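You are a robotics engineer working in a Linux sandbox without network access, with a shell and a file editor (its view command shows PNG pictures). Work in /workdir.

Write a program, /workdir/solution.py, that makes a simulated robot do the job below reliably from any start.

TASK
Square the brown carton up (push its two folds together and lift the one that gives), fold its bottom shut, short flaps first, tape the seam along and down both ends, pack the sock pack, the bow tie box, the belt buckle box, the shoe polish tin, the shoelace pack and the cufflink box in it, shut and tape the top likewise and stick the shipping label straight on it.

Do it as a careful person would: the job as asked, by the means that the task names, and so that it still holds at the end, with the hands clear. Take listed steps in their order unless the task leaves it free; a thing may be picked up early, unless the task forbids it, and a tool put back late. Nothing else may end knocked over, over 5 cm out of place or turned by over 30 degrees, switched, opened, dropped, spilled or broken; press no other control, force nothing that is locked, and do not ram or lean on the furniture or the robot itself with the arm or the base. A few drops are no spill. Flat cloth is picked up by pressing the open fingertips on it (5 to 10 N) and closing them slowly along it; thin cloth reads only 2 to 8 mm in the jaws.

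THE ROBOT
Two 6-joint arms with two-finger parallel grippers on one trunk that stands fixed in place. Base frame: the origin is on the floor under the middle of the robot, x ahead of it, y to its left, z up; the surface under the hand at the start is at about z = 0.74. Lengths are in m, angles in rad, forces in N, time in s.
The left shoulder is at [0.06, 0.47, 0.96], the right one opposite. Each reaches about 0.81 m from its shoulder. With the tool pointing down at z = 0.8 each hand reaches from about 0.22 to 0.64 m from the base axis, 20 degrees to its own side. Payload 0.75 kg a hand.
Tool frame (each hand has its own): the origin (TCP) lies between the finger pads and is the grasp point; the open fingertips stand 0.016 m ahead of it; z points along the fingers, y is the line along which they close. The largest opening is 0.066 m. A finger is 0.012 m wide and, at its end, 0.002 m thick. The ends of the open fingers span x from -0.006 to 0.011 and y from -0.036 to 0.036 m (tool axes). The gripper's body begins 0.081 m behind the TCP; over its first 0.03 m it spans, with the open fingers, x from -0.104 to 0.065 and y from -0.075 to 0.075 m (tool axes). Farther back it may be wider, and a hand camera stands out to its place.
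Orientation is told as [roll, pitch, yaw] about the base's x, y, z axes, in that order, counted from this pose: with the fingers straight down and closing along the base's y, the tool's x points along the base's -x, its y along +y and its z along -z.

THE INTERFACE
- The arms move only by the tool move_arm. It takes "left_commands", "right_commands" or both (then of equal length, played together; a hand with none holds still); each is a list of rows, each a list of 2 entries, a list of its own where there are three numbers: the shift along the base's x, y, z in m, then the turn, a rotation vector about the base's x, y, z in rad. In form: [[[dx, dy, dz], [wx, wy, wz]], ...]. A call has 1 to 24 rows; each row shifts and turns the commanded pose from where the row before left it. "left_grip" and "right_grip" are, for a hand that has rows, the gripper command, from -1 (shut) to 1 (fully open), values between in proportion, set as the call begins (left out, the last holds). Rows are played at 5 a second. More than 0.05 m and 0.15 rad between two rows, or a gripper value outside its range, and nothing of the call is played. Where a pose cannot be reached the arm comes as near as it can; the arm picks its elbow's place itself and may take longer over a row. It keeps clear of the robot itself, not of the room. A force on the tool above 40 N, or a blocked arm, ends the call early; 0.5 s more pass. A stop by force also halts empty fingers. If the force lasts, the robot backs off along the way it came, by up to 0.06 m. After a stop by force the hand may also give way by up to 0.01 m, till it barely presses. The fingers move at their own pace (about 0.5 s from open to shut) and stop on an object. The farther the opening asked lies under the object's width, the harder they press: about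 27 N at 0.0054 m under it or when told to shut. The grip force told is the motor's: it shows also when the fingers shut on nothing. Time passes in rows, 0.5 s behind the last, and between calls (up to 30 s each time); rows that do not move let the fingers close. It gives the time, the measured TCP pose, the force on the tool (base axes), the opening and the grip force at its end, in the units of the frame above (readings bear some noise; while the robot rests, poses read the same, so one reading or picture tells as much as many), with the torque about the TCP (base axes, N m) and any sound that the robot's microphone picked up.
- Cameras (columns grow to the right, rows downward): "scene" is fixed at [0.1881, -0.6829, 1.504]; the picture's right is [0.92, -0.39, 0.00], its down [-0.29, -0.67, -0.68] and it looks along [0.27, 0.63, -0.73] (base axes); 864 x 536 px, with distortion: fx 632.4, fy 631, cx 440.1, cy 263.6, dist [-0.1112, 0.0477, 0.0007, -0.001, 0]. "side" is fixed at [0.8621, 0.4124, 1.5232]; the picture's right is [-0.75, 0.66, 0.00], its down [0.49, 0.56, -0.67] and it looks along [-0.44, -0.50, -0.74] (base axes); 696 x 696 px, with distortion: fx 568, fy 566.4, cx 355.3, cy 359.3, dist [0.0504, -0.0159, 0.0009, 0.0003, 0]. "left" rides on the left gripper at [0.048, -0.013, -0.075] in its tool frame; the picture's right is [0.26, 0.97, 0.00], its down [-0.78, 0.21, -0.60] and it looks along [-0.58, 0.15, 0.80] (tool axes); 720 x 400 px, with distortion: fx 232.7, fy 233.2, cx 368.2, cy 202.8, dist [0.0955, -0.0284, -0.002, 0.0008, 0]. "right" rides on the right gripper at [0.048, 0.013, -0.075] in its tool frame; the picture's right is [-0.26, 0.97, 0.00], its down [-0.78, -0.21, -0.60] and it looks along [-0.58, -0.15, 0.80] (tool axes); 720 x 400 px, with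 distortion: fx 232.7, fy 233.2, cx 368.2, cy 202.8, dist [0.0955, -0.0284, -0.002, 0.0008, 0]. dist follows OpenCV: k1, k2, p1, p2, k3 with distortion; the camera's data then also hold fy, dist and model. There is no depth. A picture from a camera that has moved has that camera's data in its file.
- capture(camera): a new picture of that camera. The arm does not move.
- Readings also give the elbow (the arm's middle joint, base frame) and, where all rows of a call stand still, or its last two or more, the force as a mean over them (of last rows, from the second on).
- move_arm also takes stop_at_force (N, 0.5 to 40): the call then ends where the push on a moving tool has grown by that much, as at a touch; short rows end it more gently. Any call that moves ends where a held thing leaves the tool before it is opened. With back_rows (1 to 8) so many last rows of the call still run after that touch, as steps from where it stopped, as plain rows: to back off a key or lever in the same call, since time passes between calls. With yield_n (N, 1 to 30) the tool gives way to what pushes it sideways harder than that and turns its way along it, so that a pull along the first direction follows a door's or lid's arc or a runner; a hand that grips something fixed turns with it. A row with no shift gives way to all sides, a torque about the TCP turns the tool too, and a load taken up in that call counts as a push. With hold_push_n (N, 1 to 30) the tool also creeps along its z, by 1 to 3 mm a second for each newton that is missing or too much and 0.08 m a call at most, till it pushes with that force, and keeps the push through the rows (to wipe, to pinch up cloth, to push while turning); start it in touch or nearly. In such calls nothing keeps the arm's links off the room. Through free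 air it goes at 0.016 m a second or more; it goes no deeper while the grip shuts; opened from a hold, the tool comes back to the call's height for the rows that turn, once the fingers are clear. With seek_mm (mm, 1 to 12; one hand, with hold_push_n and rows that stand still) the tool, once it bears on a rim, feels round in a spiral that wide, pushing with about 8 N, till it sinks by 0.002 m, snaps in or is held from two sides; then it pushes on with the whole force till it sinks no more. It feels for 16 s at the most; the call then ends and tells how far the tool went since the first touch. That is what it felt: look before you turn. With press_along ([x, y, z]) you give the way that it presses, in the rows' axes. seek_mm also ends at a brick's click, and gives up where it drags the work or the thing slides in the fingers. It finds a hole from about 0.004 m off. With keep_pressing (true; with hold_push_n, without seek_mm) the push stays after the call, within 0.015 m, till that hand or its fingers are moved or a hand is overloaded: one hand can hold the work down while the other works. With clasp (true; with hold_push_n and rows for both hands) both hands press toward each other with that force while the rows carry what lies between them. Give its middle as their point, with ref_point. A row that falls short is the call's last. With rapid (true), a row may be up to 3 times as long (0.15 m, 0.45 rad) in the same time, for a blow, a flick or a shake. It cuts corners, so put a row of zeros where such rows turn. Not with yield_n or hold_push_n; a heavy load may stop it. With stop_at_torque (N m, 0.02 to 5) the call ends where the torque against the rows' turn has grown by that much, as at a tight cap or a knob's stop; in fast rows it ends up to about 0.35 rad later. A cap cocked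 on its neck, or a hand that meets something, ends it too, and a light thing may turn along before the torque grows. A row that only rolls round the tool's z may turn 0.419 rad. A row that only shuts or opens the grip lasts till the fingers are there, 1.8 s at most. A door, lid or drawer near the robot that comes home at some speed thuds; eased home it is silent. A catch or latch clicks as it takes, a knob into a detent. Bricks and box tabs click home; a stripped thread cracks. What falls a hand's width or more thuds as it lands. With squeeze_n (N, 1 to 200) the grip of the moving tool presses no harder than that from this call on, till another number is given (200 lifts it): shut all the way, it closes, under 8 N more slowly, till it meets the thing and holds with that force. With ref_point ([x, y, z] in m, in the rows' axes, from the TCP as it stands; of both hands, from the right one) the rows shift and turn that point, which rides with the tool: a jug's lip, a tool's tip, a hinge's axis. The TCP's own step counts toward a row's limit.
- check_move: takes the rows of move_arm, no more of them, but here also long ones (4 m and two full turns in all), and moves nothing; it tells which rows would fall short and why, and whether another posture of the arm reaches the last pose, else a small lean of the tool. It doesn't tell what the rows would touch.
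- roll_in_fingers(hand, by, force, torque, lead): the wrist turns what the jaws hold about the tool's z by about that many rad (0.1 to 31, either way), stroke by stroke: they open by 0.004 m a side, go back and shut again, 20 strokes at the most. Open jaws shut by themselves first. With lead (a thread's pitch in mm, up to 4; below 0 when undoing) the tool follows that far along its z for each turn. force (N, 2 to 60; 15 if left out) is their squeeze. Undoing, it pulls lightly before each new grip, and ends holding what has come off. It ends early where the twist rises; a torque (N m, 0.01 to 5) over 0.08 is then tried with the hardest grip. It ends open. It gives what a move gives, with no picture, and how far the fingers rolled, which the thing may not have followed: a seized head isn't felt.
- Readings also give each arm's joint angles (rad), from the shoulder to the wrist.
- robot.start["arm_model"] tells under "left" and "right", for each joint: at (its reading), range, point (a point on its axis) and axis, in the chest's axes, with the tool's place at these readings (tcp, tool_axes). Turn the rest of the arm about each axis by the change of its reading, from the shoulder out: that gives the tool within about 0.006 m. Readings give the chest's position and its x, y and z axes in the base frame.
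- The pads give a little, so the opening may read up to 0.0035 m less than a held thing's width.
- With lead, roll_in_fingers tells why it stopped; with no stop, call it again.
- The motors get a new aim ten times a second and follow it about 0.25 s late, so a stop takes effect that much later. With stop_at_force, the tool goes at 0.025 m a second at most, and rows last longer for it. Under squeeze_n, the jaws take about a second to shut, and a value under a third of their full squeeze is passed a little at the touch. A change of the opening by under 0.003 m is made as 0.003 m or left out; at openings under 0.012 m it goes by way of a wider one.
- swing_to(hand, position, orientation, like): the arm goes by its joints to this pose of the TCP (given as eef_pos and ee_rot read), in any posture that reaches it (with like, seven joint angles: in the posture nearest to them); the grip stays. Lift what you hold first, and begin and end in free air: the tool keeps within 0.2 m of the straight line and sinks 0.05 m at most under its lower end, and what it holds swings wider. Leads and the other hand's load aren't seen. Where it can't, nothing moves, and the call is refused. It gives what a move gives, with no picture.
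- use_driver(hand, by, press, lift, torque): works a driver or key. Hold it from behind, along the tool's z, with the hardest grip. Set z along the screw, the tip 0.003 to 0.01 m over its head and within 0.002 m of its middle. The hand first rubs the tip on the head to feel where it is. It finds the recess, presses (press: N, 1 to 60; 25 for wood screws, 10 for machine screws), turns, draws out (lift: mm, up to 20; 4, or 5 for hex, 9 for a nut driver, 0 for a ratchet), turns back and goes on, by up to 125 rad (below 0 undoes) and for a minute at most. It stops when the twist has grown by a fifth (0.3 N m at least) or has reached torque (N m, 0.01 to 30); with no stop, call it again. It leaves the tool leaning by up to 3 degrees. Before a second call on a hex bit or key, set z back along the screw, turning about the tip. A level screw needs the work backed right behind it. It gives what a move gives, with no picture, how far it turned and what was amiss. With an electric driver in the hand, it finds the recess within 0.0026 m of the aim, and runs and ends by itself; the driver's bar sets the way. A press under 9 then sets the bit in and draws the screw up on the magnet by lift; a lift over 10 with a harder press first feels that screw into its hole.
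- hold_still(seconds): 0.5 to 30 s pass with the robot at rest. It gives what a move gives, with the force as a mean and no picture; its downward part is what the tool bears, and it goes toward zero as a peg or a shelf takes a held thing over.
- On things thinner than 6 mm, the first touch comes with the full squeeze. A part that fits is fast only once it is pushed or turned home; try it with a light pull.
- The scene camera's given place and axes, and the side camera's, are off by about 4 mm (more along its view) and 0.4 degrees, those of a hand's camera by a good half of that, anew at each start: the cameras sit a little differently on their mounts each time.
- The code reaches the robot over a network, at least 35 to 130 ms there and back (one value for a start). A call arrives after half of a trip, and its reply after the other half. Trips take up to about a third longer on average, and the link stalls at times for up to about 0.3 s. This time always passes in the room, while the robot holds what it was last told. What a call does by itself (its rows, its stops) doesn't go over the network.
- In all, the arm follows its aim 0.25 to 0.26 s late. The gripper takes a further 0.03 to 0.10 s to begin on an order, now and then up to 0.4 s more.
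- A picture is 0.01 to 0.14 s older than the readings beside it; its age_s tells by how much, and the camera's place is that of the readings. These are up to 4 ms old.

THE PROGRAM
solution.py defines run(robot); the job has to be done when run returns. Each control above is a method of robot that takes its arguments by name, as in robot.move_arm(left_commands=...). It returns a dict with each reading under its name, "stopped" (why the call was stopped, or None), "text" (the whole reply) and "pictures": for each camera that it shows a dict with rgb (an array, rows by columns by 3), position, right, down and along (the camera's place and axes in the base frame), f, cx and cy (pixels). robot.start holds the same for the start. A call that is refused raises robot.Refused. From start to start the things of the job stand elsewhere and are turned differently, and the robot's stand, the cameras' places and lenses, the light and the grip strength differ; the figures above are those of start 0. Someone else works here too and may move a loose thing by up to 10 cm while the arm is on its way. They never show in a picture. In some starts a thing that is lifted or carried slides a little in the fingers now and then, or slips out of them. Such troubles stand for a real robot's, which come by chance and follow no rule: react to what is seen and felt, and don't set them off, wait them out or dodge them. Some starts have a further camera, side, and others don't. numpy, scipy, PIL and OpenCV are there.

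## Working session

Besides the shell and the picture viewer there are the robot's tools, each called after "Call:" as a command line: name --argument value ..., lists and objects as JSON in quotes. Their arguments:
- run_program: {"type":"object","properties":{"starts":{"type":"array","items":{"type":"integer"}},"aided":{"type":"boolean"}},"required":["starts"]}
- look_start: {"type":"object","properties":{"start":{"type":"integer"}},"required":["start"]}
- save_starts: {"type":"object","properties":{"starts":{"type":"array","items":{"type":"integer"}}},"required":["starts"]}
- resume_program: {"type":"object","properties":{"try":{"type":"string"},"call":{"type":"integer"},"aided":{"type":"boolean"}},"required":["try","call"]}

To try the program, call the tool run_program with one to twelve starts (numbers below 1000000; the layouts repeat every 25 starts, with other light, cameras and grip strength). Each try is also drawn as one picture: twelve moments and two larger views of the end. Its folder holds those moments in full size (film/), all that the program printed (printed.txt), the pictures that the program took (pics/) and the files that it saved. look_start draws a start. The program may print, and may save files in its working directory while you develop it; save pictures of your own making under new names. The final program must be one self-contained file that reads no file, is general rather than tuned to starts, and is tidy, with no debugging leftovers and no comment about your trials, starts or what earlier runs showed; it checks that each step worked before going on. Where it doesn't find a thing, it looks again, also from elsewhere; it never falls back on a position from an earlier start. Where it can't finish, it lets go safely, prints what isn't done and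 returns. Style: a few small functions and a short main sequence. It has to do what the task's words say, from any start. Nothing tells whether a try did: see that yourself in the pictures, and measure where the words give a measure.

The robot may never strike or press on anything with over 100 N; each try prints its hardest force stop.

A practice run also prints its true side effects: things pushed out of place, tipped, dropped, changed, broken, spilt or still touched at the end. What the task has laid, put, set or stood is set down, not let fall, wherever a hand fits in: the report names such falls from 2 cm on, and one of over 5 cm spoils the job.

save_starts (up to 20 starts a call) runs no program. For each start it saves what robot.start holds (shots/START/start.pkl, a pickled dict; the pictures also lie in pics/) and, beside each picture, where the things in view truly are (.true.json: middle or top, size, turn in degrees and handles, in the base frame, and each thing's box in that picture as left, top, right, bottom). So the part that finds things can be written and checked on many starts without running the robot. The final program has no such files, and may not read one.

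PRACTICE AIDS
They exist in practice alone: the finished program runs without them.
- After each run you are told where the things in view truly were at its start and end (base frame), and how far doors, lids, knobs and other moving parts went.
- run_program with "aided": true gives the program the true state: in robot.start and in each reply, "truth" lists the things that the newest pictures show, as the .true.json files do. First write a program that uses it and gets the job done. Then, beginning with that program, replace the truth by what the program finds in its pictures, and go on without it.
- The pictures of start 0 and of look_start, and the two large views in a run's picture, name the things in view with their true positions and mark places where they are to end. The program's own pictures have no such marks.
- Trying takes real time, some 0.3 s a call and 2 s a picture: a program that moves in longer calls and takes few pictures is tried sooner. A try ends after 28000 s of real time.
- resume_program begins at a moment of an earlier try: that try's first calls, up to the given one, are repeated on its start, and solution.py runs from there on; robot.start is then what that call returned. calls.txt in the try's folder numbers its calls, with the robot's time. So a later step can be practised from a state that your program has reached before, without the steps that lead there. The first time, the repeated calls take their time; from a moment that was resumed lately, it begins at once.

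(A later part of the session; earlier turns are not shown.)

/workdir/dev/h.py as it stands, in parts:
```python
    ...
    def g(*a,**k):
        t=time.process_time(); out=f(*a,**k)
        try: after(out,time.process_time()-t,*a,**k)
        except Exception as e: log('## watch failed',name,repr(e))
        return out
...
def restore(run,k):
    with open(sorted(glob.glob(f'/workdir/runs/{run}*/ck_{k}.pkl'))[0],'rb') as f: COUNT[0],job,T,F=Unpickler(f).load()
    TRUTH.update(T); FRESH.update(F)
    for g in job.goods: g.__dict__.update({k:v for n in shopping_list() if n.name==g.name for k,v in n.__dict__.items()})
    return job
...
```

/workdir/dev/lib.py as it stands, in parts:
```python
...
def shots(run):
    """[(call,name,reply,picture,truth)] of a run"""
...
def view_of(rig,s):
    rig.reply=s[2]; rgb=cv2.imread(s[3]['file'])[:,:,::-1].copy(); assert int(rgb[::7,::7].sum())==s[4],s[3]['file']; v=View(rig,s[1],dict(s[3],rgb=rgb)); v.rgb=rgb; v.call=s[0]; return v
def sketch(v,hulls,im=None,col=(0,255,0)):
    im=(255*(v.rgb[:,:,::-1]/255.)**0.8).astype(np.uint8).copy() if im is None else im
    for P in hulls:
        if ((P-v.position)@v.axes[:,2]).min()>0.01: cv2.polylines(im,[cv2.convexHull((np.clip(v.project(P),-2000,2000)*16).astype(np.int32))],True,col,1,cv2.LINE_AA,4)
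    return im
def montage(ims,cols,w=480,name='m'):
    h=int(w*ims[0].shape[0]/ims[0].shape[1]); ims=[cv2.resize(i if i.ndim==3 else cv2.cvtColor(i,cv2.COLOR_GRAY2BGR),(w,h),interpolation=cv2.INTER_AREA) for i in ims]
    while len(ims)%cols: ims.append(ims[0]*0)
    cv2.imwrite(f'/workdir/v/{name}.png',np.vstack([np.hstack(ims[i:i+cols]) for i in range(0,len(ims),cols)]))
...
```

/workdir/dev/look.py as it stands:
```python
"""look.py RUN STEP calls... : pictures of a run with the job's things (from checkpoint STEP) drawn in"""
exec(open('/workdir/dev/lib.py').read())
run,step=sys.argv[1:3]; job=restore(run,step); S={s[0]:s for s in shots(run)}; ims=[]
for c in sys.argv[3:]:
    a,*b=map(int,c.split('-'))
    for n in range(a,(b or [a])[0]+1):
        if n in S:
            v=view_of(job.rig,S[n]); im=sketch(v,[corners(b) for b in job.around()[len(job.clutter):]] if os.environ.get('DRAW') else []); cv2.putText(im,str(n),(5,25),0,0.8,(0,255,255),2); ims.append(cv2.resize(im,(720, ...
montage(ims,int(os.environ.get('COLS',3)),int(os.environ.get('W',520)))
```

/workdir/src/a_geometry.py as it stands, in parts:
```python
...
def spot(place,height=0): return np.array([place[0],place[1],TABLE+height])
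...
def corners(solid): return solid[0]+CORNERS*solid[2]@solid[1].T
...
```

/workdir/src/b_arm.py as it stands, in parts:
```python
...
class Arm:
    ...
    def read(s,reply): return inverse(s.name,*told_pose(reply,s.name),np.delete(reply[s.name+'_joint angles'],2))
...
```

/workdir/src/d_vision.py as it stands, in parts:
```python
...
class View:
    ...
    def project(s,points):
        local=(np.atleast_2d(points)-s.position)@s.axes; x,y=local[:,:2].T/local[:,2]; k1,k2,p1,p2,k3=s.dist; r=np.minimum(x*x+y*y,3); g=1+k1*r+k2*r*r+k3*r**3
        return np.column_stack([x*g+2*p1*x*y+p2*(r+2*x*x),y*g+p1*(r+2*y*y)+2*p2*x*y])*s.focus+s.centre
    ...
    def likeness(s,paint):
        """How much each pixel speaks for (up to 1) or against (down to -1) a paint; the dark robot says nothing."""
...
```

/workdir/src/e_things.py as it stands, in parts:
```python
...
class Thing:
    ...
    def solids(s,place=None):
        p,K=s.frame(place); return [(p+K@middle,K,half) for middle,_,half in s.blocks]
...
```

```bash
cd /workdir; grep -E '^## [0-9]+ (cufflink|bow tie|belt|sock|shoelace)' runs/075*/log.txt | tr -s ' ' | cut -c1-90 | sed -n '6,40p'; ./rows 075 139 147 q;  ./rows 075 694 725 q; ./rows 075 772 780 q
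```

```text
## 77 bow tie box True 0.88 0.1s [0.437 0.122 1.529] ERR [-3 2] -0
## 89 bow tie box True 0.86 0.1s [0.334 0.237 0.702] ERR [-5 3] 0
## 95 sock pack True 0.91 0.1s [0.338 0.132 1.956] ERR [-4 3] -1
## 110 sock pack True 0.91 0.1s [ 0.324 0.142 -0.01 ] ERR [-3 3] 0
## 117 shoelace pack True 0.89 0.1s [0.507 0.091 1.572] ERR [-3 3] 1
## 129 shoelace pack True 0.85 0.1s [ 0.525 0.152 -0.601] ERR [-4 4] -0
## 144 cufflink box True 0.88 0.1s [0.626 0.077 2.055] ERR [-5 7] -0
## 154 cufflink box True 0.87 0.1s [0.626 0.077 2.056] ERR [-5 7] -0
## 164 cufflink box True 0.87 0.1s [0.626 0.077 2.043] ERR [-5 7] -1
## 174 cufflink box True 0.88 0.1s [0.627 0.077 2.046] ERR [-5 6] -1
## 184 cufflink box True 0.94 0.1s [0.612 0.07 1.767] ERR [4 7] -3
## 195 cufflink box True 0.89 0.1s [0.608 0.076 1.834] ERR [4 7] 0
## 206 cufflink box True 0.45 0.1s [0.575 0.082 1.834] ERR [-2 3] -1
## 211 cufflink box True 0.90 0.1s [0.581 0.085 1.863] ERR [4 6] 1
## 218 cufflink box True 0.90 0.1s [0.581 0.086 1.801] ERR [4 6] -1
## 242 cufflink box True 0.90 0.1s [0.582 0.086 1.756] ERR [5 6] -3
## 257 cufflink box True 0.93 0.1s [0.623 0.412 1.511] ERR [-7 -3] -7
## 698 bow tie box True 0.88 0.1s [0.334 0.237 0.688] ERR [-5 3] -1
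## 708 bow tie box True 0.85 0.1s [0.333 0.238 0.683] ERR [-4 3] 0
## 712 bow tie box True 0.85 0.1s [0.333 0.238 0.69 ] ERR [-4 3] 1
## 730 sock pack True 0.90 0.1s [ 0.324 0.142 -0.011] ERR [-3 3] 0
## 747 shoelace pack True 0.87 0.1s [ 0.525 0.152 -0.591] ERR [-4 4] 0
## 767 belt buckle box True 0.77 0.2s [0.426 0.206 1.3 ] ERR [-4 -6] 13
## 774 belt buckle box True 0.85 0.2s [0.427 0.214 2.659] ERR [-3 2] 1
## 780 belt buckle box True 0.74 0.2s [0.425 0.215 2.577] ERR [-5 3] -3
## 804 belt buckle box True 0.83 0.2s [0.426 0.205 1.263] ERR [-4 -7] 11
## 811 belt buckle box True 0.84 0.2s [0.426 0.214 2.657] ERR [-4 2] 1
## 817 belt buckle box True 0.83 0.2s [0.426 0.205 1.308] ERR [-4 -7] 14
## 824 belt buckle box True 0.85 0.2s [0.426 0.214 2.658] ERR [-4 2] 1
## 830 belt buckle box True 0.73 0.2s [0.425 0.215 2.574] ERR [-5 3] -4
139 m l at [.615 .076 .783] err [0 0 0] push [-0. -0. -5.] w .0 q [.76 1.1 .9 -.91 .69 2.16] F [-9.4, 8.5, 11.1]
140 m l at [.588 .077 .776] err [-5 1 -7] push [-0. -0. -5.] w .0 q [.8 1.04 1.04 -.97 .68 2.26] F [7.3, -7.1, -3.2]
141 m l at [.568 .087 .754] err [-2 10 -22] push [-0. -0. -5.] w .0 q [.81 1.02 1.16 -1.06 .66 2.4] F [1.5, -9.9, -6.8]
142 m l at [.565 .077 .83] err [-5 1 -5] w .0 q [.83 .87 1.18 -.95 .71 2.24] F [-.3, .3, -5.6]
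## 142 slide True 1s
## 142 free_up True cufflink box 1s
143 capture left
144 capture scene
## 144 cufflink box True .88 .1s [.626 .077 2.055] ERR [-5 7] -0
145 m l at [.614 .078 .839] err [-1 0 4] w .0 q [.76 .99 .93 -.83 .74 2.05] F [-12.1, 1.5, 1.9]
146 m l at [.615 .077 .81] err [0 -1 4] w .0 q [.76 1.04 .93 -.89 .7 2.13] F [-9.9, 8.8, 3.8]
147 m l at [.615 .076 .793] err [0 -2 2] w .0 q [.76 1.08 .91 -.89 .7 2.14] F [-1.7, 1.8, 4.1]
694 capture scene
## 694 box 161869 U .82 2s [.383 -.073] 55.7 c89 [-13 1 -18 0] ERR [-2 3 1] .7 | ([.435, -.005, .795], -35.0, 90) wall 90 bot 90 . 90 . top -19 1 -16 
## STEP 9 pack the goods at call 694 574s
695 m l at [.129 .755 1.028] err [-5 -5 -2] w .064 q [-1.33 -.63 2.38 .03 .69 -.04] F [-1.6, 1.9, -1.2]
696 m l at [.299 .213 .85] err [-5 2 0] w .064 q [1.05 .26 2.05 -.49 .97 2.07] F [-3.1, 6.5, 1.1]
697 capture left
698 capture scene
## 698 bow tie box True .88 .1s [.334 .237 .688] ERR [-5 3] -1
699 m l at [.326 .238 .797] err [-6 3 0] w .064 q [.94 .37 2.1 -.59 .79 2.1] F [-.1, -1.7, 3.7]
700 m l at [.33 .236 .768] err [-2 1 0] w .064 q [.94 .46 2.09 -.64 .73 2.17] F [.1, -1.9, 2.7]
701 m l at [.333 .236 .767] err [1 0 0] w .064 q [.92 .47 2.08 -.61 .72 2.14] F [-3.6, 4.6, 2.1]
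702 m l at [.335 .235 .768] err [3 0 1] w .064 q [.93 .47 2.07 -.63 .73 2.16] F [-2.4, 4.1, 2.9]
703 m l at [.332 .235 .767] err [0 0 -1] w .064 q [.93 .47 2.08 -.62 .72 2.14] F [4.3, -5.5, -5.6]
704 m l at [.331 .235 .768] err [-1 0 0] w .0244 q [.93 .46 2.08 -.62 .72 2.14] F [5.0, -4.9, .0]
705 m l at [.328 .237 .768] err [-5 2 0] w .0643 q [.94 .46 2.1 -.63 .72 2.16] F [5.3, -6.2, -4.5]
706 m l at [.3 .213 .852] err [-4 1 2] w .0643 q [1.04 .25 2.05 -.49 .96 2.05] F [-.4, .9, -6.1]
707 capture left
708 capture scene
## 708 bow tie box True .85 .1s [.333 .238 .683] ERR [-4 3] 0
709 m l at [.3 .213 .853] err [-4 1 3] w .0424 q [1.04 .24 2.05 -.49 .97 2.05] F [-.1, 1.1, -5.1]
710 m l at [.299 .214 .875] err [-3 1 3] w .0424 q [1.05 .2 2.03 -.47 1.03 2.02] F [.3, .7, -4.8]
711 capture left
712 capture scene
## 712 bow tie box True .85 .1s [.333 .238 .69] ERR [-4 3] 1
713 m l at [.325 .238 .818] err [-6 3 -1] w .0424 q [.95 .31 2.1 -.55 .84 2.05] F [-.6, -1.7, 3.4]
714 m l at [.327 .241 .788] err [-4 5 -2] w .0424 q [.94 .4 2.1 -.59 .78 2.11] F [-3.0, 4.0, 3.7]
715 m l at [.334 .231 .791] err [3 -5 1] w .0424 q [.93 .4 2.07 -.59 .77 2.11] F [-5.6, 5.1, 2.1]
716 m l at [.33 .236 .789] err [-1 0 0] w .0424 q [.93 .4 2.08 -.58 .78 2.1] F [.1, -1.5, 1.4]
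717 m l at [.33 .237 .789] err [-1 1 -1] w .0244 q [.93 .4 2.09 -.58 .77 2.09] F [2.4, -4.3, 3.6]
718 m l at [.328 .239 .862] err [-2 3 3] w .0244 q [.94 .21 2.06 -.5 .96 1.96] F [.6, 1.6, -6.1]
## 718 take .4188790204786391 bow tie box 1s
719 m l at [.354 .107 1.322] err [-6 2 2] w .0244 q [1.05 -.05 1.08 -.39 1.09 .56] F [-.1, 1.0, -5.1]
720 m l at [.365 -.09 1.01] err [-3 0 4] w .0244 q [1.06 .63 .91 .06 .98 .5] F [-6.4, 1.9, -1.8]
721 m l at [.362 -.089 .904] err [-6 1 1] w .0244 q [1.06 .75 1.02 .08 .87 .49] F [1.2, -.6, 3.4]
722 m l at [.363 -.088 .823] err [-5 2 -3] w .0244 q [1.06 .85 1.1 .07 .7 .49] F [-.5, -2.7, 3.6]
723 m l at [.364 -.088 .8] err [-4 2 -2] w .0244 q [1.06 .89 1.11 .08 .65 .48] F [-.8, -.6, 5.1]
724 m l at [.363 -.086 .791] err [-4 4 -12] w .0405 q [1.06 .9 1.11 .08 .64 .48] F [1.7, -2.7, 2.4]
725 m l at [.364 -.089 1.008] err [-4 1 2] w .0405 q [1.06 .64 .9 .06 1. .51] F [.3, .5, -4.4]
## 725 set_down True bow tie box 0s
772 m l at [.41 .168 .847] err [-5 0 -1] w .066 q [.86 .67 1.34 -.33 1.38 2.26] F [-1.1, 3.1, 2.5]
773 capture left
774 capture scene
## 774 belt buckle box True .85 .2s [.427 .214 2.659] ERR [-3 2] 1
775 m l at [.498 .241 1.001] err [-4 -1 2] w .066 q [.69 .54 1.07 -.53 1.62 1.13] F [.5, -.6, -5.2]
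776 m l at [.484 .226 .911] err [7 10 52] w .066 q [.6 .75 .95 -.18 1.71 -1.27] F [-12.9, 8.9, -1.1]
777 m l at [.471 .213 .862] err [-6 -2 3] w .066 q [.56 .87 .89 .03 1.76 -2.86] F [-12.9, 6.5, .8]
778 m l at [.459 .196 .851] err [-5 -3 3] w .066 q [.57 .91 .87 .1 1.77 -2.96] F [-8.9, 6.1, 1.6]
779 capture left
780 capture scene
## 780 belt buckle box True .74 .2s [.425 .215 2.577] ERR [-5 3] -3
## TROUBLE 780 Unreachable('the left hand cannot reach [.43 .21 .8]') do>pack>stow>g>take>steer>servo>go>track>follow>solve
```

```bash
cd /workdir; cat > dev/tr.py <<'E'
"""tr.py RUN name : truth history of a thing"""
exec(open('/workdir/dev/lib.py').read())
last=None
for s in shots(sys.argv[1]):
    for t in s[5]:
        if t['name']==sys.argv[2]:
            k=(t['centre'],t['yaw'],t.get('tilt'))
            if k!=last: print(s[0],*k)
            last=k
E
python3 dev/tr.py 075 'bow tie box'; python3 dev/tr.py 075 'cufflink box'; ./rows 075 77 88; COLS=3 W=600 python3 dev/look.py 075 9 76 88 766 773 779 803
```

```text
5 [0.44, 0.12, 0.753] -92.0 0
88 [0.339, 0.234, 0.753] 40.0 0
707 [0.337, 0.235, 0.764] 39.0 90
729 [0.36, -0.105, 0.772] -35.0 90
746 [0.36, -0.106, 0.771] -35.0 90
5 [0.63, 0.07, 0.755] 119.0 0
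143 [0.631, 0.07, 0.755] 118.0 0
173 [0.632, 0.071, 0.755] 118.0 0
183 [0.608, 0.063, 0.762] 104.0 90
194 [0.604, 0.069, 0.762] 105.0 90
205 [0.577, 0.079, 0.762] 106.0 90
217 [0.577, 0.08, 0.762] 104.0 90
256 [0.63, 0.415, 0.762] 4.0 90
77 capture scene
## 77 bow tie box True .88 .1s [.437 .122 1.529] ERR [-3 2] -0
78 m l at [.435 .125 .8] err [-2 0 2] w .066 F [-7.0, 6.6, 3.4]
79 m l at [.437 .125 .768] err [0 0 0] w .066 F [1.6, -1.1, 2.7]
80 m l at [.436 .125 .767] err [-1 0 -1] w .046 F [-4.4, 3.5, 4.7]
81 m l at [.436 .125 .838] err [-1 0 1] w .046 F [.8, .6, -5.6]
## 81 take .4188790204786391 bow tie box 0s
82 m l at [.386 .184 1.005] err [-1 3 -2] w .046 F [7.0, -7.2, .2]
83 m l at [.308 .213 .849] err [-1 2 -1] w .046 F [2.1, -.5, 2.5]
84 m l at [.334 .237 .796] err [-3 2 -1] w .046 F [1.5, -1.8, 4.2]
85 m l at [.335 .236 .767] err [-2 2 -1] w .046 F [-1.8, 1.7, 4.1]
86 m l at [.336 .236 .766] err [-1 2 -3] w .0621 F [-4.1, 3.7, 3.6]
87 m l at [.307 .21 .852] err [-2 0 2] w .0621 F [.0, 1.0, -5.3]
## 87 set_down True bow tie box 0s
88 capture left
```

View /workdir/v/m.png

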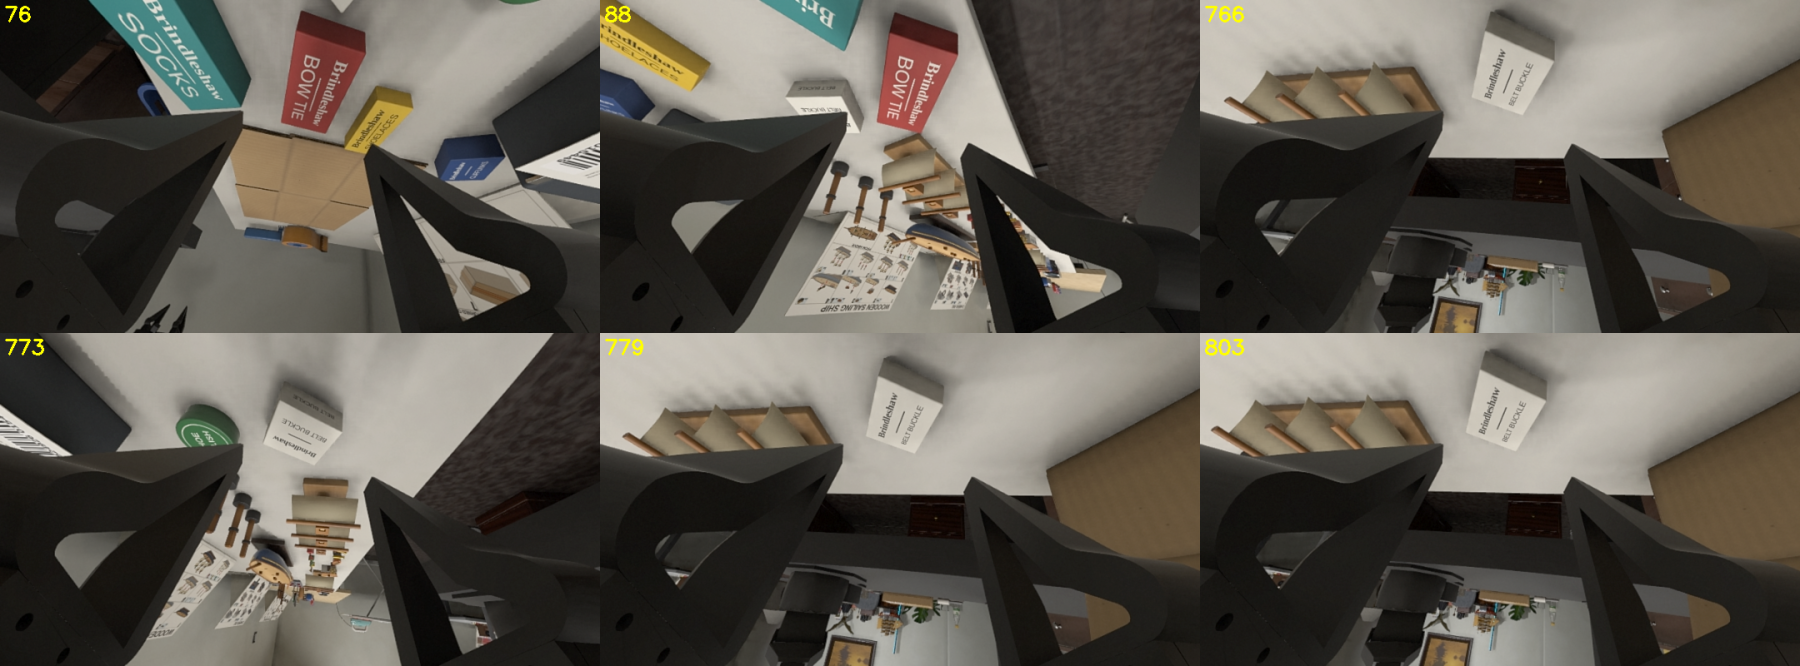

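```bash
cd /workdir; cat > dev/g6.py <<'E'
exec(open('/workdir/dev/lib.py').read())
job=restore('075',9); S={s[0]:s for s in shots('075')}; g=[g for g in job.goods if 'buckle' in g.name][0]; ims=[]; ims2=[]
for c in (766,773,779,803,767):
    v=view_of(job.rig,S[c]); m=v.project(spot(g.place,0.02))[0]; w=70 if v.name!='scene' else 40; x0,y0=int(m[0]-w),max(0,int(m[1]-w)); W=np.s_[y0:y0+2*w,x0:x0+2*w]
    ims.append(cv2.resize(sketch(v,[corners(g.solids()[0])] if c==803 else [])[W],(350,350),interpolation=cv2.INTER_CUBIC)); ims2.append(cv2.resize(((v.likeness(PRINT)[W]+1)*127).astype(np.uint8),(350,350)))
montage(ims+ims2,5,350)
E
python3 dev/g6.py
```

```text
(no output)
```

View /workdir/v/m.png

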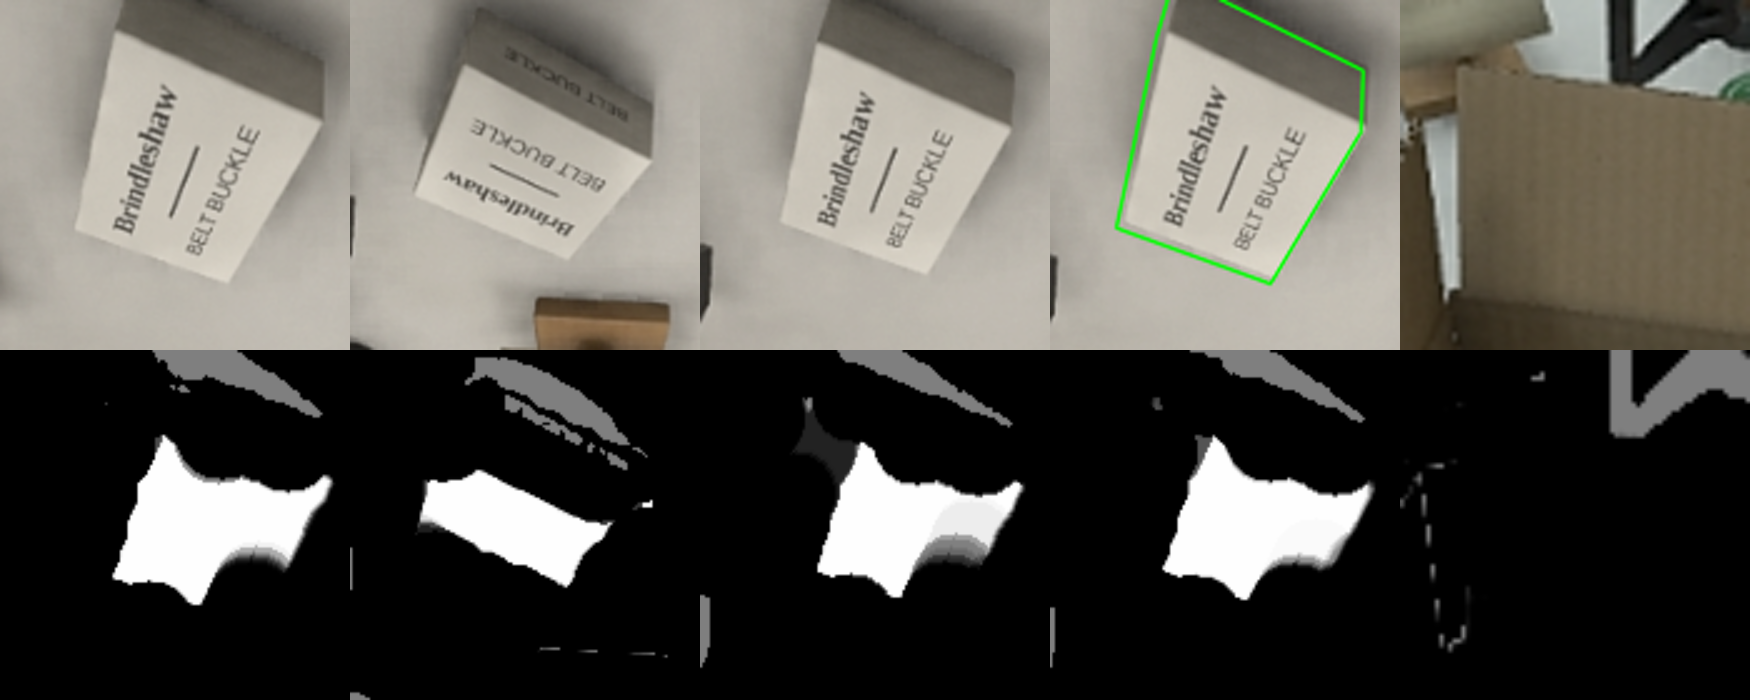

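```bash
cd /workdir; ls; wc -l src/*.py
```

```text
__pycache__
dev
dry
lg
ls2
mk
pics
rows
runs
shots
solution.py
src
start0
sub.py
v
   44 src/a_geometry.py
  146 src/b_arm.py
   78 src/c_plan.py
  144 src/d_vision.py
   88 src/e_things.py
   87 src/f_survey.py
  135 src/g_goods.py
  107 src/h_square.py
   53 src/i_flaps.py
  107 src/j_tape.py
   43 src/k_label.py
   26 src/z_main.py
 1058 total
```

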